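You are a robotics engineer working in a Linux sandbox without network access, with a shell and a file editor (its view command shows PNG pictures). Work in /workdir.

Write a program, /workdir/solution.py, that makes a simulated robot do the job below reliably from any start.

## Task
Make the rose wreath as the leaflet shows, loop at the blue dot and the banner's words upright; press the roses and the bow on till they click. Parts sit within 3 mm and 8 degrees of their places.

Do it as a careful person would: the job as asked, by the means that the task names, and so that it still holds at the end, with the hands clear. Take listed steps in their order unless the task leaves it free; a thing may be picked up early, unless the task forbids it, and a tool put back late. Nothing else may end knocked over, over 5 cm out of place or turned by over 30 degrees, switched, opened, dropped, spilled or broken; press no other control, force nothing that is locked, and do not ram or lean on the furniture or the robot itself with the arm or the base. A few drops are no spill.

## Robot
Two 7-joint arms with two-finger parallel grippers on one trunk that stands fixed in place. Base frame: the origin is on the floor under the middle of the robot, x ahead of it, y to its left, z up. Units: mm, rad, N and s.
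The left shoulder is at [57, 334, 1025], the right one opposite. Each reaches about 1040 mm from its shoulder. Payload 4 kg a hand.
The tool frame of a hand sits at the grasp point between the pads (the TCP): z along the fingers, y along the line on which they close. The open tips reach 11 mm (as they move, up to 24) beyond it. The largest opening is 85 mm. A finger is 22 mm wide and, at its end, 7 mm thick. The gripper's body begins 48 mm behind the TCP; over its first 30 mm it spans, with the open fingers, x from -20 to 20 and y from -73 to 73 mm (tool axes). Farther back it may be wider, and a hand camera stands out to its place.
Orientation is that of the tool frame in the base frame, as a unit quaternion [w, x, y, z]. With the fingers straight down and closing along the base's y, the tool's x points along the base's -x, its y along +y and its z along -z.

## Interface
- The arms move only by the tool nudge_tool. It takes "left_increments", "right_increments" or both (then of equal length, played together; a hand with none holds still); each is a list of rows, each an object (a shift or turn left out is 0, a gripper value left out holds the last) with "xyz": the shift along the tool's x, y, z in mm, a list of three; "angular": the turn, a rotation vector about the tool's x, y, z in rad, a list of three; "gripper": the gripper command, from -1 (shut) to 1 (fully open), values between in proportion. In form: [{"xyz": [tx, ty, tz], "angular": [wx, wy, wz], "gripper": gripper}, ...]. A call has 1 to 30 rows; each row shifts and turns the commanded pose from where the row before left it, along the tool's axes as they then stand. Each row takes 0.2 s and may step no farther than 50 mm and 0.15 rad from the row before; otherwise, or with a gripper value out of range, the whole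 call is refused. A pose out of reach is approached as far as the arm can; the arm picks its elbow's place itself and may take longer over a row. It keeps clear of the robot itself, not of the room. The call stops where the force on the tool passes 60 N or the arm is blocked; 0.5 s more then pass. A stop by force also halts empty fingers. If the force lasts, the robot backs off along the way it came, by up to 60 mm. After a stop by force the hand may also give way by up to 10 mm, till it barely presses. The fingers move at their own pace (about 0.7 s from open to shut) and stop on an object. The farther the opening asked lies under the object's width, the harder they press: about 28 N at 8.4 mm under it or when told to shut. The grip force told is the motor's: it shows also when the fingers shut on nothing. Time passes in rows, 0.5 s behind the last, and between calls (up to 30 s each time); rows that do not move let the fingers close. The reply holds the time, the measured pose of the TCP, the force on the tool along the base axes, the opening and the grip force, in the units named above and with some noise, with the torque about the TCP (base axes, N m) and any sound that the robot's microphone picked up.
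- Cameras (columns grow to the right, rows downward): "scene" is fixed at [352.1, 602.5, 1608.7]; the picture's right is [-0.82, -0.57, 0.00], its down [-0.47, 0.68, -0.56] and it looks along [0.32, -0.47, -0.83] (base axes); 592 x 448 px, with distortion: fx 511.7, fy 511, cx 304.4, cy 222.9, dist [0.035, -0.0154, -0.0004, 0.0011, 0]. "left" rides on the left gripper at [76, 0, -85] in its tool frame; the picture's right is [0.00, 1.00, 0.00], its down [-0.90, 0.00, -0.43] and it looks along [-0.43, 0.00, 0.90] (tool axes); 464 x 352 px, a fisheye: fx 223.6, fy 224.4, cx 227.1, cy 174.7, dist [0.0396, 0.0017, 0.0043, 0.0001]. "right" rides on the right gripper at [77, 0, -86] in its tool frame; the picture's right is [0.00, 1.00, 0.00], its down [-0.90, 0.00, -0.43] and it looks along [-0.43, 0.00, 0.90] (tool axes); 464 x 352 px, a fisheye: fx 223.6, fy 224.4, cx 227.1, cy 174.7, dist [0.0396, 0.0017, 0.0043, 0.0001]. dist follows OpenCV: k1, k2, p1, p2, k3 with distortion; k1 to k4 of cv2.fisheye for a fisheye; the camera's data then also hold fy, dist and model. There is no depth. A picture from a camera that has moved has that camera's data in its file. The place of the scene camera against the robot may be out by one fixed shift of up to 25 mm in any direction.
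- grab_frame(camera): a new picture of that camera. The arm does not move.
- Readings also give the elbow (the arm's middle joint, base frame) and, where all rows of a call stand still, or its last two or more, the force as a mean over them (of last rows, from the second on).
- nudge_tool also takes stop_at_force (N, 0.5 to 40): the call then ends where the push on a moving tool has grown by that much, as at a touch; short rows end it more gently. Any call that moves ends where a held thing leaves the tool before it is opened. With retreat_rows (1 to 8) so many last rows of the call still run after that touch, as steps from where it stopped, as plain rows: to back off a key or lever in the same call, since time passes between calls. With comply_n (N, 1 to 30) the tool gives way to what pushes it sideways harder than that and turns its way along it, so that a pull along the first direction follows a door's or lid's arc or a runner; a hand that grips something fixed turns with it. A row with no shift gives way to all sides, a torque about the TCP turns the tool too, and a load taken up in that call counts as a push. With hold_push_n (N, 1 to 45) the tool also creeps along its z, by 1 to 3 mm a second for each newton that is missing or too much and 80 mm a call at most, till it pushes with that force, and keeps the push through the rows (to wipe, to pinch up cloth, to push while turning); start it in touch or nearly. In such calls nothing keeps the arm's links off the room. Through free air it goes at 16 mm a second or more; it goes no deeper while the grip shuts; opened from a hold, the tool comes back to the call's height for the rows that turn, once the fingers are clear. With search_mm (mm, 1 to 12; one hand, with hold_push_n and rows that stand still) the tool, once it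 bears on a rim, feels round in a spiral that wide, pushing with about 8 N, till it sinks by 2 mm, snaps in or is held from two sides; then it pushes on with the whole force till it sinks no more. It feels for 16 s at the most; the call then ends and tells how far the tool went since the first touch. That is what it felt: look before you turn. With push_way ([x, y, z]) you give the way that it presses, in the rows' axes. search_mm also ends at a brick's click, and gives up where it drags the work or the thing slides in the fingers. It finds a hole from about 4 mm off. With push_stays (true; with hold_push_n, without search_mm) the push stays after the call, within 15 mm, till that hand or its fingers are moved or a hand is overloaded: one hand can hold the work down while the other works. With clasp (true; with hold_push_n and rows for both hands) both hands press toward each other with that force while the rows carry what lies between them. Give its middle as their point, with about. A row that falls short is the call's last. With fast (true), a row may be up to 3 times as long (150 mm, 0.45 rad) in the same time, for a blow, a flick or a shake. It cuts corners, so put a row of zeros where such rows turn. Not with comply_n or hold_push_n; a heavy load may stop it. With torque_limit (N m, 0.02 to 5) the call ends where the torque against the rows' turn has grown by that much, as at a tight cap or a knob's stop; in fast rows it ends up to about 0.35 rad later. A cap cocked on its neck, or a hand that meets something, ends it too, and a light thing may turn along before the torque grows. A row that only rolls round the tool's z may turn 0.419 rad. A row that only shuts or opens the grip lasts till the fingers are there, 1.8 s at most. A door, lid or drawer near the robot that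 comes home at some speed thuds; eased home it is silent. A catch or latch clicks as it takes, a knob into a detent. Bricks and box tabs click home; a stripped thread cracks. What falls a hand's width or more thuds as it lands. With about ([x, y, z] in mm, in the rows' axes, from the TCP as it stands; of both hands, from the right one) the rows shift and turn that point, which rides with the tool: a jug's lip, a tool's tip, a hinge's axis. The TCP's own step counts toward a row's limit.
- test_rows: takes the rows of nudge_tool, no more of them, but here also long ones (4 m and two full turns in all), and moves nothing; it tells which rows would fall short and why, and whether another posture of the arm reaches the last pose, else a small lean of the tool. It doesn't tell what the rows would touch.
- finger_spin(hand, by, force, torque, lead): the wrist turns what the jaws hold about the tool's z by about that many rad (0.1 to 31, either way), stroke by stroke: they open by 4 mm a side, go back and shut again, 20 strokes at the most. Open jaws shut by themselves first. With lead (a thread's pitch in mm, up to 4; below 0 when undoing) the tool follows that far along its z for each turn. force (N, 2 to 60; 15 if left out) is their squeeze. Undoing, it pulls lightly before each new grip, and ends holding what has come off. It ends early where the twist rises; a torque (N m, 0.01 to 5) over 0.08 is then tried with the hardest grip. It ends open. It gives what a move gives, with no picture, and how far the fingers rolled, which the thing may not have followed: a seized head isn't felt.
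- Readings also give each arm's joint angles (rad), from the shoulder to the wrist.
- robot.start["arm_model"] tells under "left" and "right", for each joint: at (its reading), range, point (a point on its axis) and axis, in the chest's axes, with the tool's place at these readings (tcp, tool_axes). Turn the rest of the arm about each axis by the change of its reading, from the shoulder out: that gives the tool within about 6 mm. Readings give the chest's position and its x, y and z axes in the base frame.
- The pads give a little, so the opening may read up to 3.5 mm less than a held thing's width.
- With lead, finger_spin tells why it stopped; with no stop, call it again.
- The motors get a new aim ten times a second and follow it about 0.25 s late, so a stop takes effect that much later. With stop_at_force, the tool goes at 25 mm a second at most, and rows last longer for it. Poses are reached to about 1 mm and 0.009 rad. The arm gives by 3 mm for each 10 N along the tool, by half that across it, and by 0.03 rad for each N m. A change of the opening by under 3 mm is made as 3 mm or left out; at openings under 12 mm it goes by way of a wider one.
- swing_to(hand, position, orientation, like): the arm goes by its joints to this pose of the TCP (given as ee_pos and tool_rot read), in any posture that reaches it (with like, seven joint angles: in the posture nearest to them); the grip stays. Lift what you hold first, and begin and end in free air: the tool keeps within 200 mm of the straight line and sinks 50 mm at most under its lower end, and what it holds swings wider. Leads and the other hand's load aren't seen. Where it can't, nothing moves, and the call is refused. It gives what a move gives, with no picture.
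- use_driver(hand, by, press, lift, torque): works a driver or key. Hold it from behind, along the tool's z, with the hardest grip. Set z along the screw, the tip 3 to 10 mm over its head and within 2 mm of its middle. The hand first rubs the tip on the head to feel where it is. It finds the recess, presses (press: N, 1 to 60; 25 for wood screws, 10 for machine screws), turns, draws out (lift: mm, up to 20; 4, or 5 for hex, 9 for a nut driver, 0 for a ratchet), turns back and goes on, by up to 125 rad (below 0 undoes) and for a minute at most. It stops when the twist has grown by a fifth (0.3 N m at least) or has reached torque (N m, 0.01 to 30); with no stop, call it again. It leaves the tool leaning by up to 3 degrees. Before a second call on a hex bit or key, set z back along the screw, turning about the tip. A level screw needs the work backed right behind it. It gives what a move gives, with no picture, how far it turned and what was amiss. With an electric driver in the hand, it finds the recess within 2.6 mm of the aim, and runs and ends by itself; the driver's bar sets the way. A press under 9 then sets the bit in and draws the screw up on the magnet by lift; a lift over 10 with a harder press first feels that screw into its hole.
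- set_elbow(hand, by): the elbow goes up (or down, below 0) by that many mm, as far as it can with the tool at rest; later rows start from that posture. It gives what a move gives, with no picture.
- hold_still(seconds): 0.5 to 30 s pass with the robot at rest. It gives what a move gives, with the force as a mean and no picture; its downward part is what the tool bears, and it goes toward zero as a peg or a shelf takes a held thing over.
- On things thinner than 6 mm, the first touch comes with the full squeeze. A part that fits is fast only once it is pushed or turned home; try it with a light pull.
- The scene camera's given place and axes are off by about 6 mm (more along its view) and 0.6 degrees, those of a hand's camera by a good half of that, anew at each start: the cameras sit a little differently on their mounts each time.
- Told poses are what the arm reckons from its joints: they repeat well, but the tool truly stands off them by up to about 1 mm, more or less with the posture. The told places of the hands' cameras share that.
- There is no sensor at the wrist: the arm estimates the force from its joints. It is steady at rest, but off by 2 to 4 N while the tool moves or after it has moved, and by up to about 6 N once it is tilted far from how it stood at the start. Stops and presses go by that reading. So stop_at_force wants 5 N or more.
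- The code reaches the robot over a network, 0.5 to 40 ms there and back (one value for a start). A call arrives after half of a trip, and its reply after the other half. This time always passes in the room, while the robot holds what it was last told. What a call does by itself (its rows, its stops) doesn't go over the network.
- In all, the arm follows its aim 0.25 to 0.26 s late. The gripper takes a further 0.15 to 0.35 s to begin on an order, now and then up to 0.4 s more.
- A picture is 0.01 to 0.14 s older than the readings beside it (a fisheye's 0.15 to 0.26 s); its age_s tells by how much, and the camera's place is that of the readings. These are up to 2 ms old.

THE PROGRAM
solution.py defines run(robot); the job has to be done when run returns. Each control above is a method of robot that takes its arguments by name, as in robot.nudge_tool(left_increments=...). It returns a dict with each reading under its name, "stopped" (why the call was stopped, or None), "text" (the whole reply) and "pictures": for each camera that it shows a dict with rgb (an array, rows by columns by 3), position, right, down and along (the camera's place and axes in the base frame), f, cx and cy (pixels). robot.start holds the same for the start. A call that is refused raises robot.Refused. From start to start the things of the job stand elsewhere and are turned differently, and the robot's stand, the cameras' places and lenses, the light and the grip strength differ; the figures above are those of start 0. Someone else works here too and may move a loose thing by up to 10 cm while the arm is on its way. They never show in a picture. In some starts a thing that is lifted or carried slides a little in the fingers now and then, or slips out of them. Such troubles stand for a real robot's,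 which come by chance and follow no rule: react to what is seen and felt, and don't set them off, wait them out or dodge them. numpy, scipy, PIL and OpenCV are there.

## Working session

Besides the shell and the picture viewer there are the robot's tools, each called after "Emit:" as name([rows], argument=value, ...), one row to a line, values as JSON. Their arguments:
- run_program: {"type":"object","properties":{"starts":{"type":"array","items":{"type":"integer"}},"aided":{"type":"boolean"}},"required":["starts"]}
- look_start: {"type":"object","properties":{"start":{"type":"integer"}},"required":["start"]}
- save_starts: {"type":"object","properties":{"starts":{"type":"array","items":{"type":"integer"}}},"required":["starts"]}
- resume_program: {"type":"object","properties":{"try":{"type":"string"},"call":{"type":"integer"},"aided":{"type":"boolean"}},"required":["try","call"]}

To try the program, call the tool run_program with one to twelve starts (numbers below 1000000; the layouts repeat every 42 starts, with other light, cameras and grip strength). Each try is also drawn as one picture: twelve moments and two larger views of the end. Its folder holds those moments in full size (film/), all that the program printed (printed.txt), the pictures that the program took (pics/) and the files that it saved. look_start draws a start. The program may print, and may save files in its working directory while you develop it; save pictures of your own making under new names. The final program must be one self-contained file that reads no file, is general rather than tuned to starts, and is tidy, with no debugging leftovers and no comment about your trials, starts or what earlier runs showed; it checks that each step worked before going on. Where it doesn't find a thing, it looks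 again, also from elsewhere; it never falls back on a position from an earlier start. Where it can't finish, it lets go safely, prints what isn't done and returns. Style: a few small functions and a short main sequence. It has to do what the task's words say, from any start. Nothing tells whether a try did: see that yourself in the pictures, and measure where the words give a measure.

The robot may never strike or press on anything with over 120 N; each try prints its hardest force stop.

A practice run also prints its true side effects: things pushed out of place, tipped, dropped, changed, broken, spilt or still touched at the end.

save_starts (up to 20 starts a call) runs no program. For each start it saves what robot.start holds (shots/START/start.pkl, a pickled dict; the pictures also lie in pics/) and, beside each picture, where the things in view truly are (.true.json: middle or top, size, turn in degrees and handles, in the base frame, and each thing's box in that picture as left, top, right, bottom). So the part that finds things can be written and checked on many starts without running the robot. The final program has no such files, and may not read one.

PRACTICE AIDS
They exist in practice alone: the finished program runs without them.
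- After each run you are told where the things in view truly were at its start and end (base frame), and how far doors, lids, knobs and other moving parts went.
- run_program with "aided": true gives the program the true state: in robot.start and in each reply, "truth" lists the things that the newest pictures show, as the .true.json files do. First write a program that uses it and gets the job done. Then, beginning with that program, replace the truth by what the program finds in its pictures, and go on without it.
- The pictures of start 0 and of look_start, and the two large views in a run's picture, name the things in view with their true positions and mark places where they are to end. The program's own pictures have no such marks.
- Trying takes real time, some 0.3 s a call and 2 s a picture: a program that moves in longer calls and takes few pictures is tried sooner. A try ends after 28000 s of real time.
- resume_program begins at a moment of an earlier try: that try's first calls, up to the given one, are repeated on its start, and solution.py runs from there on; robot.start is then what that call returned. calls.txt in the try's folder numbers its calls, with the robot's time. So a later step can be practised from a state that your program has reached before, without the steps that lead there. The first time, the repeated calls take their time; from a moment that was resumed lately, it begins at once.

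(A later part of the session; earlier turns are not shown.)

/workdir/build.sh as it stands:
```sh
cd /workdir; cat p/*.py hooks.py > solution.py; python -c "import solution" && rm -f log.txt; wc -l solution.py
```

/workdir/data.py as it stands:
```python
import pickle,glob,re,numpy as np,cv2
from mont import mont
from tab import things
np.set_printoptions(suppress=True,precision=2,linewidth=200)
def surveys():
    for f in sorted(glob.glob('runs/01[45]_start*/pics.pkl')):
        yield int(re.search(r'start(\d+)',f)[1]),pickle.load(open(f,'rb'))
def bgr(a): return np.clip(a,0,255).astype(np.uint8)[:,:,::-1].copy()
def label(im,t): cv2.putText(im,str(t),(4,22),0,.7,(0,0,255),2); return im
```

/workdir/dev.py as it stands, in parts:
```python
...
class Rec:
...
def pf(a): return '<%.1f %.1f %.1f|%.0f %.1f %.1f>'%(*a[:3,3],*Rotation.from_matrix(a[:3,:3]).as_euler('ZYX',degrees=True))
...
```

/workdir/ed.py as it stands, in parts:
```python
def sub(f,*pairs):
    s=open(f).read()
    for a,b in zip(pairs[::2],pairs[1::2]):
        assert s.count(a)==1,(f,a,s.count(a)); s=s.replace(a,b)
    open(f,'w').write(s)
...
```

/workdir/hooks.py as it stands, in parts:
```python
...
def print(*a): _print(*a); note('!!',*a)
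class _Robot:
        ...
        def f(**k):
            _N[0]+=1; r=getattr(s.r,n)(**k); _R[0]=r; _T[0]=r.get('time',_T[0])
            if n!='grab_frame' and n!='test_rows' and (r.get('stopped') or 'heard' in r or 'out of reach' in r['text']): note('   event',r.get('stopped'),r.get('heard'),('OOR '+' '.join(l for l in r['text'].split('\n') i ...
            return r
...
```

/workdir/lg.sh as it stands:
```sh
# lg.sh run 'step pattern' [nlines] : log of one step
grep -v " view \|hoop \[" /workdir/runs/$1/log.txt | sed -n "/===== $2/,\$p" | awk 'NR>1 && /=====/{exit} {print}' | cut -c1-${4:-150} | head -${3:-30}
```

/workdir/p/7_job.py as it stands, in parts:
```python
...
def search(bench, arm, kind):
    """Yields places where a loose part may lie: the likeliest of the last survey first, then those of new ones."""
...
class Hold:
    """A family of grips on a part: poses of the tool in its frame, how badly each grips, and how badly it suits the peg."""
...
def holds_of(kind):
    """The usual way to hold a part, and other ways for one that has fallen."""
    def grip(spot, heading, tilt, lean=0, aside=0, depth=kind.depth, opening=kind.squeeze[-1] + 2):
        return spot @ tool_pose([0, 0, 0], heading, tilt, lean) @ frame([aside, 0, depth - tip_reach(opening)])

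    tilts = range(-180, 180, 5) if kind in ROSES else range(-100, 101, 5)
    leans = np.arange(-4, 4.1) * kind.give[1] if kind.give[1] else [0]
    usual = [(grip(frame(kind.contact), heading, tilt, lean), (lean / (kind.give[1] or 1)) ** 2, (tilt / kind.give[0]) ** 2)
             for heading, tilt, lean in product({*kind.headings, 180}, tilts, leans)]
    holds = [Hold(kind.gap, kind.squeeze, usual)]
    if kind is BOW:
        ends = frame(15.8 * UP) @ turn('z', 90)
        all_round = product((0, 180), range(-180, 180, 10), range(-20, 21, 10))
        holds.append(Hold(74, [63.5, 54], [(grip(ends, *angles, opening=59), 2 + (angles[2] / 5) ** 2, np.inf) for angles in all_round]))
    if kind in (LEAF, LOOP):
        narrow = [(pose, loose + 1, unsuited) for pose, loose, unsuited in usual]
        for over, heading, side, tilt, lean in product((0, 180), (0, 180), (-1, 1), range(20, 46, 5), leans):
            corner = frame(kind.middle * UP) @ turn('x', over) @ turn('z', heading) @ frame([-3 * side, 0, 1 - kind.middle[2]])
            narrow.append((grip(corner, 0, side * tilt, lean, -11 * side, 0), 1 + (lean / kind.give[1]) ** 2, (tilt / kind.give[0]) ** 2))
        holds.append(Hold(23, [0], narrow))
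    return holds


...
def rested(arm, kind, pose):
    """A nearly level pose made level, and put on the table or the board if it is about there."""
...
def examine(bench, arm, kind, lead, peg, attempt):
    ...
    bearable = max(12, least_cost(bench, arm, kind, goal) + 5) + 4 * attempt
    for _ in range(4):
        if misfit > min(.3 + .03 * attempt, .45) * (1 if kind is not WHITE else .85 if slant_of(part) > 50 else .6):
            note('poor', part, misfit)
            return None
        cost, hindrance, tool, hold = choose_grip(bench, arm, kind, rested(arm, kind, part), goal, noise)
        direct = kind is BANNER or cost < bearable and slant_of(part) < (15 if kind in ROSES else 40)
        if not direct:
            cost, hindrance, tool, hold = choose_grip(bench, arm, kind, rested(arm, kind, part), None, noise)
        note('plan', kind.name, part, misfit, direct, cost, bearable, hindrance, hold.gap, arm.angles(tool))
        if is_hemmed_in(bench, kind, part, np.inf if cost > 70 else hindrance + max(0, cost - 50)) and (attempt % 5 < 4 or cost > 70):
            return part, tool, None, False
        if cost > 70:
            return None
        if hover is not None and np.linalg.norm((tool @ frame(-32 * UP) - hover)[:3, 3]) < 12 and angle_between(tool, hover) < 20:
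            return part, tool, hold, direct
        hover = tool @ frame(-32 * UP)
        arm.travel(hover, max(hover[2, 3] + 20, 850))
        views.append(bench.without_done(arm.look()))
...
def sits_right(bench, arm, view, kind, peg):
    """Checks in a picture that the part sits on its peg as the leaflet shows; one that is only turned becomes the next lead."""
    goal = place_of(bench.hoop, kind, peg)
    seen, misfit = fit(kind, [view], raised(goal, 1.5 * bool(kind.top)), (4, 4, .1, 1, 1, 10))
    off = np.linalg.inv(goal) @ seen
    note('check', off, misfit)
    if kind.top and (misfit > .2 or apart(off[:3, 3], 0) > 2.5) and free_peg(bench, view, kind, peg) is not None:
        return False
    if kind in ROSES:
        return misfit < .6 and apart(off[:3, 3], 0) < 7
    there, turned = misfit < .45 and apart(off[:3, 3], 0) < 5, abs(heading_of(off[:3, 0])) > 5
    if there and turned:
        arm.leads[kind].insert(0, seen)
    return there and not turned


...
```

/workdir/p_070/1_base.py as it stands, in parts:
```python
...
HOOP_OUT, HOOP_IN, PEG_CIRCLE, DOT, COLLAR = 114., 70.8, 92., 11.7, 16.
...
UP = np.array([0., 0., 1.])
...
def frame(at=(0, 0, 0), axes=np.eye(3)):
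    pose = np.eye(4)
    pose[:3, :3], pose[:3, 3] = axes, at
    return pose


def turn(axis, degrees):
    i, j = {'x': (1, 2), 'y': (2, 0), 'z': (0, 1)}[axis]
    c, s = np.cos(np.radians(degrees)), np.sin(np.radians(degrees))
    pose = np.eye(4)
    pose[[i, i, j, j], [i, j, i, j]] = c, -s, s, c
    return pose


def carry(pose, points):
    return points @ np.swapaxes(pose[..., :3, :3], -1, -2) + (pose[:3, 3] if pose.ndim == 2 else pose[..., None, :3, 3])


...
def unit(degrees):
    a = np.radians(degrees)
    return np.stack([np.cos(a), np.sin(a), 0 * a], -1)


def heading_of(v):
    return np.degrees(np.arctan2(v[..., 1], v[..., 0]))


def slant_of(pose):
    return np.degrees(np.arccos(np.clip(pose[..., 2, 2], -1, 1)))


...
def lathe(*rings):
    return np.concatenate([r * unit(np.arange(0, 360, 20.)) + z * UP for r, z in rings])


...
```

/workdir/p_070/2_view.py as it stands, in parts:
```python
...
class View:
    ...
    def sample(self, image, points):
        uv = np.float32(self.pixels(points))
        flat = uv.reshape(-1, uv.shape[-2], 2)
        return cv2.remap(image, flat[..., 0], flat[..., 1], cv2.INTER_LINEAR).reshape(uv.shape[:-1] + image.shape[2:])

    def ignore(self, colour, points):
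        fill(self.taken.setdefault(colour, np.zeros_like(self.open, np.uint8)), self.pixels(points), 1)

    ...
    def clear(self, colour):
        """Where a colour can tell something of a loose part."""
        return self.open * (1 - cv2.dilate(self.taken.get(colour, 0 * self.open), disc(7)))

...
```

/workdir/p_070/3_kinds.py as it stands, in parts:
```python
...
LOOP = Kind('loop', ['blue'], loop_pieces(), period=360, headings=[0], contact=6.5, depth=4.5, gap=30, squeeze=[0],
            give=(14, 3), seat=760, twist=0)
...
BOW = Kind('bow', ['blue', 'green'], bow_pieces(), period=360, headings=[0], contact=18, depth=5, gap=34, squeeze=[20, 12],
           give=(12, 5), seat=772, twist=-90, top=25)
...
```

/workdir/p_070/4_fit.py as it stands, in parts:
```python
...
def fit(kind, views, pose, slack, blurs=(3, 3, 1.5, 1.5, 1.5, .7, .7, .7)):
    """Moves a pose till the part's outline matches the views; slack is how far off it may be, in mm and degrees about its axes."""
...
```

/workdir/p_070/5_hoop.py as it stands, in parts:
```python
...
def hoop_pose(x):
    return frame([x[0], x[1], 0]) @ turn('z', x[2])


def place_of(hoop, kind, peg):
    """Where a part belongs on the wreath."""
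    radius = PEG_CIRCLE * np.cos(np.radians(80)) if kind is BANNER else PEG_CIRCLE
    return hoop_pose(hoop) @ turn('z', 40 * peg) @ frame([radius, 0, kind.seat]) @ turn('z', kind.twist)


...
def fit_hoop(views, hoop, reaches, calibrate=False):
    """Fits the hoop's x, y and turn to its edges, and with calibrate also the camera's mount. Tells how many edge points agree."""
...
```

```bash
cd /workdir && cat vf.py vv.py; grep -n "view" runs/071_start323/log.txt | head -3; grep -E "^c(57[0-9]|58[0-9]) .*view" runs/071_start323/log.txt; grep -E "^c(8[0-9]|9[0-9]|13[0-9]|14[0-9]) .*view" runs/071_start319/log.txt;  grep -E "^c(9[0-9]|10[0-9]) .*view" runs/071_start318/log.txt
```

```text
# vf.py run call0 call1 : show the last fit made at each call in range
from dev import *
import sys
R=Rec(sys.argv[1]); a,b=int(sys.argv[2]),int(sys.argv[3]); last={}
for f in R.fits:
    if a<=f[6]<=b and (f[0] not in('<listcomp>','identify') or f[6] not in last or f[5][1]<last[f[6]][5][1]): last[f[6]]=f
A=[]
for c,f in last.items():
    v=R.v(f[2][-1]); im,m=show(Patch(v,KINDS[f[1]],f[5][0]),f[5][0]); A+=[label(im,'c%d v%d %.2f'%(c,v.n,f[5][1])),m]
tile(A,'v/a.png',8)
# vv.py run:view ... : whole pictures
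from dev import *
import sys
A=[];RR={}
for a in sys.argv[1:]:
    r,i=a.split(':'); R=RR.setdefault(r,None) or Rec(r); RR[r]=R
    for j in i.split(','): A.append(label(bgr(R.v(int(j)).rgb),r[9:]+' v'+j))
mont(A,'v/a.png',3,1)
3:c5    view 0 left [520.7 299.7 1000.9] [15.4 0.5 0.0]
4:c6    view 1 right [518.9 -299.8 999.5] [-14.9 0.0 -0.2]
5:c10    view 2 right [645.1 -87.5 958.3] [-44.9 -0.1 0.0]
c573    view 132 right [797.4 -478.9 850.4] [-38.1 -12.4 -15.5]
c575    view 133 right [776.6 -498.4 861.9] [-68.4 -18.4 -7.2]
c577    view 134 right [829.2 -490.5 839.5] [-53.3 -24.2 -18.0]
c579    view 135 right [860.9 -449.1 839.5] [-38.2 -18.6 -23.5]
c587    view 136 right [811.3 -486.8 865.4] [-38.5 -12.6 -15.9]
c589    view 137 right [758.7 -498.0 842.7] [-68.5 -18.5 -7.3]
c81    view 27 left [598.4 82.9 868.5] [184.9 0.1 0.0]
c83    view 28 left [643.4 102.1 819.0] [269.8 -20.1 3.0]
c90    view 29 left [553.3 33.0 824.0] [94.5 20.6 -1.0]
c137    view 30 left [552.5 -44.5 789.0] [93.5 21.5 -1.7]
c140    view 31 left [552.6 -48.3 825.1] [93.5 21.5 -1.7]
c143    view 32 left [639.2 290.9 865.9] [92.8 -0.2 0.1]
c145    view 33 left [640.8 245.5 820.7] [90.0 -0.4 0.2]
c91    view 29 left [624.1 -74.1 824.6] [180.0 -0.3 -14.9]
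c98    view 30 left [696.0 -72.9 787.6] [180.3 -0.2 -15.2]
c102    view 31 left [692.4 -74.0 824.2] [186.0 1.3 -15.2]
c107    view 32 left [584.6 -62.3 961.2] [156.3 0.1 -0.0]
c109    view 33 left [701.7 -72.2 872.0] [20.9 10.9 -28.1]
```

```bash
cd /workdir && python vv.py 071_start323:1,132,135 071_start319:29,30,31 071_start318:29,30,31
```

```text
(no output)
```

View /workdir/v/a.png

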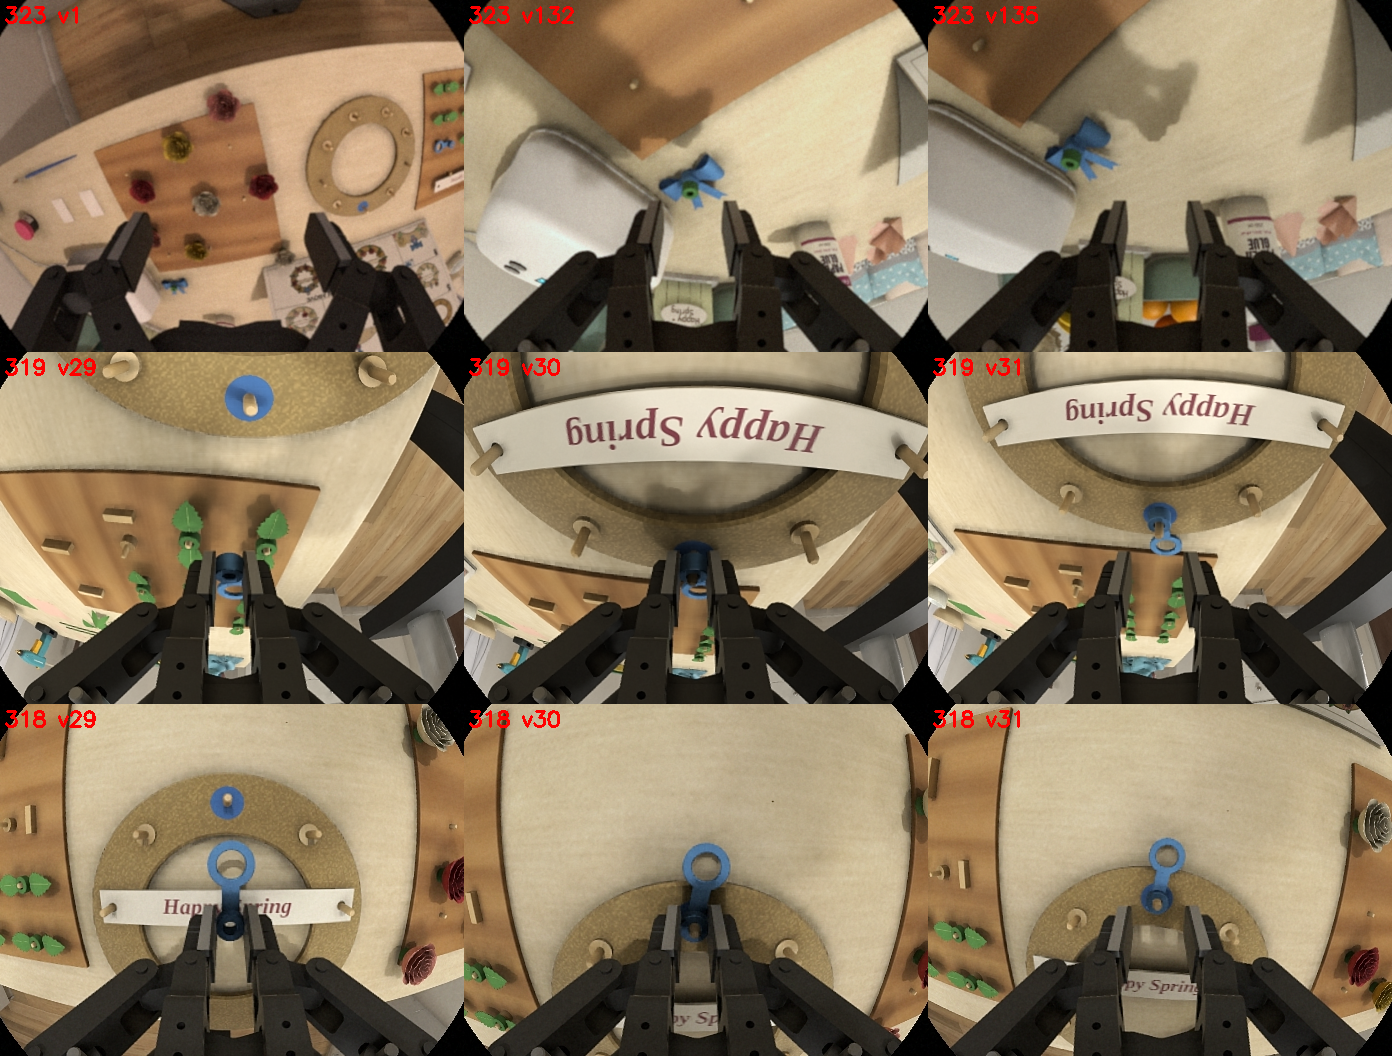

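```bash
cd /workdir && cat > t63.py <<'E'
from dev import *
import sys
def note(*a): pass
for run in sys.argv[1:]:
    R=Rec(run); H=R.hoop.copy()
    c0=[f[6] for f in R.fits if f[0]=='sits_right' and f[1]=='loop'][0]
    out=[]
    for i,d in enumerate(R.views):
        if d['call']<c0: continue
        v=R.v(i); R.c.clear()
        tip=carry(hoop_pose(H),PEG_CIRCLE*unit(0.)+760*UP)
        g=place_of(H,LOOP,0); ring=carry(g,np.array([32.6,0,2])+13*unit(np.arange(0,360,30.)))
        if v.sample(v.open,ring[None]).min()<.9 or np.linalg.norm(v.at-tip)>260: continue
        h,n=fit_hoop([v],H,(6,4,2,1.5))
        if n<40: continue
        g=place_of(h,LOOP,0); v.ignore('blue',carry(hoop_pose(h),PEG_CIRCLE*unit(0.)+760*UP)+lathe((DOT,0)))
        s,m=fit(LOOP,[v],g,(1,1,.1,1,1,10)); o=np.linalg.inv(g)@s
        out.append('c%d %.1f(%.1f,%.2f)'%(d['call'],heading_of(o[:3,0]),o[1,3],m))
    print(run,*out)
E
python t63.py 071_start319 071_start318 071_start317; grep -h -A14 "===== loop" runs/0[67]*/log.txt | grep -c "in hand"; for f in runs/06[5-7]*/log.txt runs/07*/log.txt; do awk '/===== loop/{p=1} /===== leaf/{p=0} p&&/on peg|check/{printf "%s ", $0} END{print ""}' $f | sed 's/c[0-9]* //g' | cut -c1-150; done
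```

```text
071_start319 c140 7.3(0.3,0.20) c153 7.4(0.1,0.06) c160 8.1(0.0,0.08) c162 8.0(0.1,0.08) c164 7.7(0.1,0.05) c167 7.1(0.1,0.07) c169 6.8(0.1,0.04) c177 6.9(0.5,0.09) c181 6.7(0.4,0.09) c292 7.0(-0.0,0.08) c297 6.7(-0.3,0.11) c299 7.3(-0.3,0.10) c301 6.8(-0.1,0.09) c304 7.6(0.1,0.07) c306 7.4(0.1,0.04) c312 7.2(0.1,0.05) c326 7.8(-0.1,0.11) c355 7.5(0.2,0.06) c486 7.1(0.6,0.07) c489 7.8(0.2,0.06) c549 6.6(0.4,0.10) c573 7.4(0.1,0.03) c576 7.2(0.1,0.05) c664 7.4(0.1,0.06) c674 7.8(0.2,0.29) c683 6.2(-0.1,0.13)
071_start318 c102 -6.6(-0.1,0.05) c109 -6.2(-0.4,0.09) c120 -6.2(-0.1,0.05) c127 -9.0(-0.3,0.07) c129 -5.6(-0.1,0.07) c151 -6.7(-0.1,0.04) c227 -6.1(-0.3,0.14) c257 -6.3(-0.3,0.15) c260 -5.9(0.0,0.20) c327 -7.1(-0.3,0.08) c350 -6.5(-0.6,0.11) c352 -6.6(-0.6,0.11) c354 -7.0(-0.4,0.09) c367 -7.4(-0.1,0.05) c374 -6.8(-0.3,0.05) c376 -7.0(-0.2,0.04) c378 -7.5(-0.1,0.06) c434 -6.7(-0.3,0.13) c560 -6.0(-0.1,0.09) c566 -7.0(0.1,0.12) c569 -5.4(0.1,0.11) c587 -7.5(-0.1,0.06) c595 -6.1(-0.4,0.12) c648 -7.0(-0.2,0.09) c721 -6.9(-0.1,0.06) c731 -16.1(-1.0,0.41) c740 -9.5(-0.4,0.18)
071_start317 c88 0.1(0.0,0.06) c100 1.0(0.1,0.04) c121 0.3(0.1,0.07) c123 0.4(0.1,0.07) c125 0.4(0.1,0.05) c147 0.3(0.1,0.05) c222 0.6(-0.2,0.14) c244 0.4(-0.2,0.09) c250 0.5(-0.5,0.12) c252 0.1(-0.3,0.12) c254 0.7(-0.3,0.12) c267 -0.3(0.0,0.05) c272 0.1(-0.3,0.05) c274 0.2(-0.3,0.05) c276 -0.8(-0.0,0.06) c336 0.0(-0.1,0.13) c457 -0.4(0.1,0.07) c464 0.8(-0.3,0.11) c467 0.5(0.0,0.08) c494 1.0(0.2,0.20) c517 0.0(0.0,0.09) c527 -0.1(-0.1,0.14) c556 0.3(0.1,0.05) c565 0.9(-0.1,0.37) c574 -0.5(-0.1,0.14)
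102
on peg <-0.8 -0.1 1.9|-0.0 -0.2 0.2> check <-1.5 -0.7 -0.0|2.3 0.0 -0.0> 0.13 
on peg <0.3 -0.0 0.3|0.1 -0.6 -0.0> check <-0.1 0.5 0.0|0.2 -0.1 -0.0> 0.05 
on peg <0.3 -0.3 0.2|0.2 -1.6 -0.1> check <0.4 0.2 -0.0|0.0 0.0 -0.0> 0.05 
on peg <0.5 0.0 -0.5|0.1 -0.4 0.0> check <0.5 -0.1 -0.0|1.1 -0.0 -0.0> 0.06 
on peg <0.7 0.2 -0.3|-0.1 -1.6 -0.0> check <0.4 0.9 -0.0|-0.2 0.1 0.0> 0.07 
on peg <-0.2 -0.3 1.5|0.0 0.3 -0.1> check <0.0 -0.1 0.0|-0.1 -0.0 -0.0> 0.04 
on peg <-0.2 -0.2 2.2|0.2 0.2 -0.2> check <-0.9 0.4 -0.0|0.2 0.0 -0.0> 0.05 
on peg <1.2 0.2 2.6|-0.1 -0.3 -0.1> check <-0.7 0.2 -0.0|0.1 -0.0 -0.0> 0.05 
on peg <0.0 0.5 1.8|-0.1 0.6 -0.1> check <-0.5 0.5 -0.0|-0.3 0.0 -0.0> 0.06 
on peg <0.4 0.2 0.4|0.4 0.2 -0.2> check <-0.6 -0.0 -0.0|1.3 0.0 -0.0> 0.05 
on peg <-0.1 -0.4 2.4|0.1 0.6 -0.3> check <-0.5 0.4 0.0|-1.0 0.0 -0.0> 0.05 
on peg <1.2 -0.7 1.4|-0.2 -0.1 -0.1> check <-0.1 -0.4 -0.0|0.1 -0.0 -0.0> 0.05 
on peg <-0.3 0.7 0.5|-0.2 -1.0 0.1> check <-0.2 0.3 -0.0|1.3 -0.0 -0.0> 0.05 
check <-3.7 0.0 -0.0|-0.3 -0.1 0.1> 0.88 check <-2.8 1.4 -0.0|-1.8 -0.3 -0.0> 0.88 check <-4.1 -0.7 -0.0|0.8 -0.4 -0.1> 0.88 on peg <0.4 0.7 0.8|0.7 0
on peg <-0.2 -1.0 -0.6|0.0 -0.5 0.2> check <-1.1 -0.3 -0.0|-0.0 0.0 -0.0> 0.06 
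on peg <-0.1 -1.1 -0.6|0.2 -0.4 -0.2> check <0.0 -0.6 -0.0|0.5 0.0 -0.0> 0.05 
on peg <-0.1 0.2 -0.1|0.0 -0.1 -0.2> check <-1.0 -0.4 0.0|1.0 -0.0 -0.0> 0.04 
on peg <-0.1 -0.2 0.1|0.1 -0.2 -0.2> check <-0.6 0.5 -0.0|-0.1 -0.0 -0.0> 0.05 
on peg <-1.0 1.1 1.8|-0.1 0.2 0.1> check <-0.9 0.5 -0.0|0.0 0.0 -0.0> 0.05 
on peg <-0.0 -0.3 -0.3|0.0 -0.5 -0.1> check <0.1 -0.0 -0.0|0.1 0.0 -0.0> 0.05 
on peg <-1.1 0.3 1.7|0.1 -0.6 0.1> check <-0.9 -1.1 -0.0|1.8 -0.0 0.0> 0.13 
on peg <-0.0 -0.9 0.6|0.1 0.2 0.0> check <0.2 -0.9 0.0|-0.6 -0.0 -0.0> 0.04 
on peg <0.1 -0.0 -0.8|-0.2 -1.7 -0.2> check <-0.7 -0.2 -0.0|-0.3 -0.0 -0.0> 0.08 
on peg <-0.3 0.4 1.1|0.1 0.1 -0.1> check <-1.1 0.1 -0.0|0.2 0.0 -0.0> 0.05 
on peg <0.3 0.3 -0.4|0.0 -0.6 -0.1> check <0.4 0.4 -0.0|0.4 -0.0 -0.0> 0.05 
on peg <0.7 0.2 -1.1|0.2 -1.5 0.2> check <-0.1 -0.4 0.0|-0.3 -0.0 0.0> 0.06 
on peg <0.1 0.4 -0.7|0.2 -1.9 0.5> check <-0.0 0.6 -0.0|0.9 0.0 -0.0> 0.05 
on peg <0.6 0.4 -0.0|0.1 -1.4 0.1> check <-0.5 0.5 0.0|0.4 -0.0 -0.0> 0.04 
on peg <-0.4 -0.4 1.6|-0.2 0.2 -0.3> check <-0.5 -0.1 0.0|-0.2 -0.0 -0.0> 0.05 
on peg <-0.9 -0.3 2.6|-0.0 0.1 -0.1> check <-0.6 -0.1 -0.0|-0.5 0.0 -0.0> 0.05 
on peg <0.5 0.1 -0.5|-0.0 -0.6 0.1> check <0.5 0.3 -0.0|0.3 -0.0 -0.0> 0.05 
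on peg <0.7 0.1 -0.7|0.3 -1.6 -0.1> check <-0.0 -0.2 -0.0|-0.1 -0.0 0.0> 0.08 
on peg <0.5 -0.1 -0.6|0.1 -0.6 0.1> check <0.3 0.0 -0.0|0.3 0.0 -0.0> 0.05 
on peg <-0.5 -0.8 0.4|-0.2 -0.7 0.2> check <-0.3 -1.3 0.0|0.8 -0.2 -0.0> 0.15 
on peg <0.2 -0.3 -0.2|0.0 0.6 0.1> check <0.6 -0.5 0.0|-0.0 -0.0 -0.0> 0.04 
on peg <0.3 0.9 1.2|0.2 0.3 -0.3> check <-1.1 1.0 -0.0|0.4 0.0 -0.0> 0.05 
on peg <-0.2 -0.1 0.7|0.1 0.1 0.1> check <0.1 -0.5 -0.0|0.4 0.0 -0.0> 0.04 
on peg <-0.0 0.5 0.6|0.2 -0.2 -0.3> check <-0.4 0.5 -0.0|0.5 0.0 -0.0> 0.05 
on peg <-1.0 -1.2 0.5|0.6 -0.6 0.2> check <-1.3 -1.1 -0.0|0.2 0.1 -0.0> 0.10 
on peg <-0.5 -0.1 2.3|-0.0 -0.1 -0.0> check <-1.3 0.2 -0.0|0.2 0.0 -0.0> 0.06 
on peg <-1.0 -1.0 0.6|0.1 -0.9 0.1> check <-0.5 -1.5 -0.0|1.4 -0.2 0.0> 0.15 
on peg <0.5 -0.1 0.4|0.3 -0.2 -0.0> check <0.2 0.1 0.0|0.6 -0.0 -0.0> 0.05 
on peg <-0.6 -0.4 0.1|0.1 -0.3 0.2> check <-0.9 -0.3 -0.0|-0.0 0.1 -0.0> 0.11 
on peg <0.2 0.4 -0.5|-0.1 -0.7 -0.1> check <0.4 0.6 -0.0|-0.1 0.0 -0.0> 0.05 
on peg <-1.1 -2.7 1.4|-5.7 -0.5 -0.6> check <-1.2 -0.4 0.0|-6.1 -0.0 -0.0> 0.05 check <0.1 -1.1 -0.0|-5.0 0.0 -0.0> 0.08 
on peg <2.5 0.2 3.1|0.8 -0.1 0.2> check <-0.4 0.2 -0.0|4.8 -0.1 0.0> 0.20 
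on peg <-0.8 0.2 1.2|0.3 -0.2 0.1> check <-1.6 0.8 0.0|0.3 0.0 -0.0> 0.05 
on peg <-0.2 0.2 1.2|0.1 0.2 -0.2> check <0.1 -0.2 -0.0|0.4 0.0 -0.0> 0.05 
```

```bash
cd /workdir && cat > t64.py <<'E'
import glob,re,numpy as np
D={}
for f in sorted(glob.glob('runs/06[5-7]*/log.txt')+glob.glob('runs/07*/log.txt')):
    kind=None
    for l in open(f):
        if '=====' in l: kind=l.split()[2]
        m=re.search(r'check <(\S+) (\S+) \S+\|(\S+) .*> (\S+)',l)
        if m and float(m.group(4))<.45: D.setdefault(kind,[]).append([float(x) for x in m.groups()])
for k,v in D.items():
    v=np.array(v); print(k,len(v),'angle',np.percentile(abs(v[:,2]),[50,90,99,100]),'xy',np.percentile(np.hypot(v[:,0],v[:,1]),[50,90,99,100]).round(1),'misfit',np.percentile(v[:,3],[50,90,99,100]))
E
python t64.py; grep -E "^c(7[0-9]|8[0-9]|9[0-9]|1[34][0-9]|15[0-9]) hoop" runs/071_start319/log.txt; cat > t65.py <<'E'
from dev import *
def note(*a): pass
R=Rec('071_start319'); print(R.hoop)
f=[f for f in R.fits if f[0]=='sits_right' and f[1]=='loop'][0]; print(pf(f[3]),pf(f[5][0]))
v=R.v(f[2][0]); v.ignore('blue',np.r_[f[3][:2,3],760]+lathe((DOT,0)))
for sl in [(4,4,.1,1,1,10),(1,1,.1,1,1,10),(4,4,.1,1,1,20),(2,2,.1,1,1,20)]:
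    s,m=fit(LOOP,[v],f[3],sl); print(sl,pf(s),m)
E
python t65.py
```

```text
banner 48 angle [0.1   0.3   0.453 0.5  ] xy [1.  1.7 2.5 2.6] misfit [0.05   0.06   0.0753 0.08  ]
loop 49 angle [0.3   1.56  5.572 6.1  ] xy [0.7 1.4 1.7 1.8] misfit [0.05  0.114 0.176 0.2  ]
leaf 384 angle [0.3   0.8   1.834 2.5  ] xy [0.7 1.5 2.3 2.5] misfit [0.1  0.1  0.11 0.12]
white 95 angle [ 7.4   16.82  21.738 23.9  ] xy [1.1 2.3 3.1 3.4] misfit [0.06   0.096  0.1112 0.13  ]
pink 93 angle [17.    27.    29.564 30.3  ] xy [0.8 1.3 2.2 2.5] misfit [0.05   0.06   0.1632 0.2   ]
yellow 92 angle [14.05  25.99  26.945 27.4  ] xy [0.9 1.5 2.2 2.4] misfit [0.04   0.06   0.1009 0.11  ]
red 84 angle [13.95  25.1   29.951 30.2  ] xy [0.6 1.1 1.5 1.6] misfit [0.04  0.111 0.18  0.18 ]
bow 87 angle [0.8   8.54  9.142 9.4  ] xy [0.6 1.3 2.4 4.7] misfit [0.05  0.06  0.091 0.22 ]
c70 hoop [24] [562.1 -130.9 95.2] 245
c90 hoop [29] [561.3 -131.6 95.7] 99
c153 hoop [34] [562.1 -130.2 95.3] 169
[ 561.73 -129.67   94.56]
<552.1 -39.3 760.0|96 0.0 0.0> <551.9 -39.8 760.0|101 -0.1 0.0>
(4, 4, 0.1, 1, 1, 10) <551.9 -39.8 760.0|101 -0.1 0.0> 0.20149122
(1, 1, 0.1, 1, 1, 10) <552.1 -39.5 760.0|101 0.1 0.0> 0.19898124
(4, 4, 0.1, 1, 1, 20) <552.2 -39.7 760.0|101 -0.0 0.0> 0.20003451
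(2, 2, 0.1, 1, 1, 20) <552.2 -39.7 760.0|101 -0.1 0.0> 0.19880939
```

```bash
cd /workdir && cat mkx.py; cat x2.py; cat ed.py; sed -n 566,574p runs/071_start323/calls.txt | cut -c1-150
```

```text
# mkx.py run tailfile : dev solution = program + hooks(without run) + calibration of that run + tail
import sys,pickle,glob,re,zlib,base64
import numpy as np
d=pickle.load(open(f'runs/{sys.argv[1]}/rec.pkl','rb'))
cal={v['side']:(np.round(v['error'],3).tolist(),np.round(v['gains'],3).tolist()) for v in d['views']}
src=''.join(open(f).read()+'\n' for f in sorted(glob.glob('p/*.py')))
h=re.sub(r'\nLIFT=.*','\nLIFT=0',open('hooks.py').read())
sky=base64.b64encode(zlib.compress(pickle.dumps(d['sky'].astype(np.int16))))
src+=h+f'\nimport zlib,base64\nSKY={sky}\nCAL={cal}\nHOOP={d["hoop"].tolist()}\n'+'''
def setup(robot):
    b=Bench(robot); _B[0]=b; b.hoop=np.array(HOOP); b.home=b.centre()
    for a in b.arms: a.error,a.gains=map(np.array,CAL[a.side]); a.board=np.float32([[400,-600],[900,-600],[900,600],[400,600]])
    b.skyline.height=pickle.loads(zlib.decompress(base64.b64decode(SKY)))*1.; b.drawn_to=1e3; b.skyline.carve=lambda v:None
    return b
'''+open(sys.argv[2]).read()+'\n'+' '.join(sys.argv[3:])+'\n'
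open('solution.py','w').write(src)
def _run(robot):
    b=setup(robot); b.done=STEPS[:N0]; kind=STEPS[N0][0]; arm=b.right if kind.top else b.left
    b.home=np.r_[HOME,HOOP_TOP] if HOME else b.home
    arm.pose=arm.measured(); arm.grip(40); arm.go(raised(arm.pose,30))
    first=next(search(b,arm,kind)); arm.leads[kind].insert(0,first)
    if LEAD: arm.leads[kind].insert(0,frame([*LEAD,TABLE]))
    for k,p in STEPS[N0:N1]: put_on(b,k,p)
HOME=None
def sub(f,*pairs):
    s=open(f).read()
    for a,b in zip(pairs[::2],pairs[1::2]):
        assert s.count(a)==1,(f,a,s.count(a)); s=s.replace(a,b)
    open(f,'w').write(s)
def between(f,a,b,new):
    s=open(f).read(); i=s.index(a); j=s.index(b,i) if b else len(s); open(f,'w').write(s[:i]+new+s[j:])
B,V,K,F,H,A,J,M=['/workdir/p/'+n+'.py' for n in '1_base 2_view 3_kinds 4_fit 5_hoop 6_arm 7_job 9_main'.split()]
566 759.4 s nudge_tool
567 760.5 s nudge_tool
568 762.9 s nudge_tool
569 764.0 s nudge_tool
570 765.5 s nudge_tool
571 767.1 s nudge_tool
572 770.2 s nudge_tool
573 770.2 s grab_frame
574 773.0 s nudge_tool
```

```bash
cd /workdir && cat > e1.py <<'E'
from ed import *
sub(J,'''for angles in all_round]))
''','''for angles in all_round]))
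        stalk = frame(1.5 * UP) @ turn('x', 180)
        from_below = product(range(0, 360, 45), range(-30, 31, 5))
        holds.append(Hold(kind.gap, [15, 9], [(grip(stalk, *angles), 8, np.inf) for angles in from_below]))
''','abs(heading_of(off[:3, 0])) > 5','abs(heading_of(off[:3, 0])) > 3.5')
E
python e1.py && python mkx.py 071_start323 x2.py 'N0,N1,LEAD,HOME=18,19,None,(636,-77)'
```

```text
(no output)
```

Emit:
resume_program(try="071_start323", call=570)

```text
start 323: the program ran to its end; ended at 1161 s after 218 calls; force stops 0; side effects: none; picture: runs/072_start323/film.png
truly, at the start (base frame, mm): wreath hoop middle [636.0, -77.0, 765.0], turned -94.0 degrees; greeting banner middle [732.0, 209.0, 769.0], turned -88.0 degrees; hanging loop middle [641.0, 117.0, 769.0], turned -178.0 degrees; leaf pair middle [520.0, 295.0, 768.0], turned -88.0 degrees; leaf pair middle [522.0, 203.0, 768.0], turned -88.0 degrees; leaf pair middle [525.0, 111.0, 768.0], turned -88.0 degrees; leaf pair middle [578.0, 297.0, 768.0], turned -88.0 degrees; leaf pair middle [580.0, 205.0, 768.0], turned -88.0 degrees; leaf pair middle [583.0, 113.0, 768.0], turned -88.0 degrees; leaf pair middle [636.0, 298.0, 768.0], turned -88.0 degrees; leaf pair middle [638.0, 206.0, 768.0], turned -88.0 degrees; wreath rose middle [627.0, -364.0, 774.0], turned 125.0 degrees; wreath rose middle [487.0, -298.0, 768.0], turned 47.0 degrees; wreath rose middle [725.0, -416.0, 774.0], turned 103.0 degrees; wreath rose middle [578.0, -459.0, 774.0], turned 11.0 degrees; wreath rose middle [675.0, -491.0, 774.0], turned -79.0 degrees
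truly, at the end (base frame, mm): wreath hoop middle [604.0, -76.0, 765.0], turned -94.0 degrees; greeting banner middle [621.0, -77.0, 761.0], turned -94.0 degrees; hanging loop middle [715.0, -83.0, 765.0], turned -93.0 degrees; leaf pair middle [563.0, 8.0, 767.0], turned -44.0 degrees; leaf pair middle [552.0, -154.0, 767.0], turned -103.0 degrees; leaf pair middle [519.0, -39.0, 767.0], turned 176.0 degrees; leaf pair middle [515.0, -102.0, 767.0], turned -143.0 degrees; leaf pair middle [671.0, -141.0, 767.0], turned -23.0 degrees; leaf pair middle [614.0, -168.0, 767.0], turned -64.0 degrees; leaf pair middle [626.0, 15.0, 767.0], turned -83.0 degrees; leaf pair middle [679.0, -22.0, 767.0], turned -123.0 degrees; wreath rose middle [679.0, -21.0, 789.0], turned 157.0 degrees; wreath rose middle [515.0, -102.0, 789.0], turned 66.0 degrees; wreath rose middle [563.0, 7.0, 789.0], turned 147.0 degrees; wreath rose middle [519.0, -38.0, 789.0], turned -15.0 degrees; wreath rose middle [626.0, 14.0, 789.0], turned -36.0 degrees
Peg 0: the bow could not be taken the right way round.
```

```bash
cd /workdir && sh lg.sh 072_start323 'bow 0' 260 150 | grep -v pinch | grep -v tries
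```

```text
c11 ===== bow 0 t 777.10
c11 rss 140
c14 first <838.4 -509.4 750.9|88.8 -1.8 -16.6> 0.60
c20 plan bow <838.2 -514.0 775.0|-89.0 1.7 175.5> 0.11 False 64.79 12 0.00 34 [-43.4 -19.0 -17.2]
c20 drag [-19.8 19.8 0.0] <841.0 -502.4 800.3|126.5 30.0 180.0>
c24 dragged <828.7 -486.9 788.4|126.5 30.7 179.4> [5.9 -0.3 6.5]
c28 first <825.7 -512.0 754.0|88.6 -4.0 -12.0> 0.68
c34 plan bow <830.3 -520.4 777.3|-93.3 1.6 174.6> 0.10 False 64.48 16 0.00 34 [-47.5 -20.3 -14.8]
c34 drag [0.0 44.0 0.0] <834.2 -511.3 802.9|126.5 25.0 180.0>
c38 dragged <840.4 -471.4 776.3|126.5 24.9 -179.9> [3.1 -0.1 0.3]
c42 first <832.1 -520.3 754.4|91.7 0.4 -13.9> 0.60
c48 plan bow <835.8 -529.0 776.3|-85.8 -0.6 174.1> 0.12 False 68.55 20 0.00 34 [-39.6 -20.4 -17.1]
c48 drag [-22.0 38.1 0.0] <835.5 -523.6 801.5|111.4 30.0 180.0>
c52 dragged <817.6 -490.3 784.2|111.3 30.2 179.6> [2.9 -0.2 5.1]
c56 first <835.9 -526.6 754.1|90.2 0.4 -15.0> 0.58
c62 plan bow <839.8 -532.1 776.0|-87.6 0.8 175.2> 0.11 False 68.10 24 0.00 34 [-41.8 -19.5 -17.5]
c62 drag [-11.4 42.5 0.0] <842.5 -520.4 801.2|126.6 30.0 -180.0>
c66 dragged <840.1 -488.1 789.2|126.4 30.9 -179.8> [2.4 -4.8 10.2]
c70 first <832.7 -500.1 753.8|92.1 -3.8 -15.8> 0.62
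c76 plan bow <835.8 -508.4 776.1|-86.8 2.6 175.7> 0.13 False 64.61 28 0.00 34 [-41.4 -14.3 -14.3]
c78 plan bow <835.2 -508.0 776.4|-86.9 2.8 175.7> 0.15 False 64.66 28 0.00 34 [-41.5 -17.4 -18.0]
c86 gripped 14.80 11.90
c87 set down <562.4 -362.9 786.6|178.8 50.5 72.4> [-74.1 70.4 10.9]
c94 first <511.5 -355.2 751.7|-176.0 -3.3 0.7> 0.52
c101 plan bow <512.8 -355.5 780.5|2.2 -0.5 177.3> 0.08 False 32.61 32 0.00 74 [-87.8 -12.7 -0.9]
c103 plan bow <512.8 -355.4 779.5|2.3 0.1 178.8> 0.13 False 32.75 32 0.41 74 [-87.7 -11.2 -0.3]
c124 gripped 59.50 12.10
c125 set down <594.6 -328.5 791.5|-18.4 9.5 -97.6> [-115.2 69.8 -19.4]
c129 !! Peg 0: the bow could not be taken the right way round.
c136 check <0.8 2.7 1.5|-1.1 -0.4 0.6> 0.94
c136 peg [1.0 0.0 0.0] 0.52 [0.4 1.5 9.4]
c139 first <589.8 -326.4 752.2|157.9 5.8 21.5> 0.56
c146 plan bow <588.8 -332.1 762.5|-19.0 1.1 -73.6> 0.29 False 7.48 16 0.00 74 [-109.0 -3.1 2.3]
c148 plan bow <588.7 -332.3 762.6|-18.8 0.5 -74.3> 0.29 False 6.94 16 0.00 74 [-108.8 -3.9 1.9]
c165 gripped 59.50 9.30
c166 set down <609.4 -456.4 763.6|-149.9 -0.3 0.1> [-240.0 -60.6 -35.0]
c174 first <609.2 -454.8 758.3|-150.3 0.1 0.8> 0.04
c181 plan bow <609.2 -454.2 757.3|-150.0 -0.4 -0.4> 0.04 True 0.87 20 0.00 34 [-150.0 0.0 0.0]
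c183 plan bow <609.2 -454.4 756.1|-149.9 -0.0 -0.1> 0.07 True 0.00 20 0.00 34 [-149.9 0.0 0.0]
c195 gripped 16.50 5.60
c198 in hand <-0.3 -0.2 0.7|0.1 -0.2 0.8> 0.06
c198 peg [0.8 0.0 0.0] 0.55 [0.3 0.4 9.4]
c203 probe 0 [0.0 0.0 0.0] 0.10 [0.5 -0.1 0.8] 5.20
c204 seated 0.40 [0.2 -0.6 1.1]
c205 in hand <0.2 -0.1 0.5|0.3 -0.7 -0.7> 0.06
c205 on peg <-0.0 0.1 2.3|0.5 -0.4 -0.8>
c209 check <-0.0 -0.3 1.5|0.4 -0.5 -0.2> 0.06
c212    event None snap 
c212 press 7 0.00 [-1.5 -2.3 11.3] True
c218 check <1.8 0.5 1.5|-0.7 -0.5 -0.1> 0.05
c218 final True
c218 rss 185
c218 end t 1161.40
```

```bash
cd /workdir && cat > e1.py <<'E'
from ed import *
sub(J,'''rested(arm, kind, part), None, noise)
''','''rested(arm, kind, part), None, noise)
            cost -= 25 * (kind is BOW and slant_of(part) > 150)  # wherever it lies, it takes two turns to right it
''')
E
python e1.py && sh build.sh
```

```text
1689 solution.py
```

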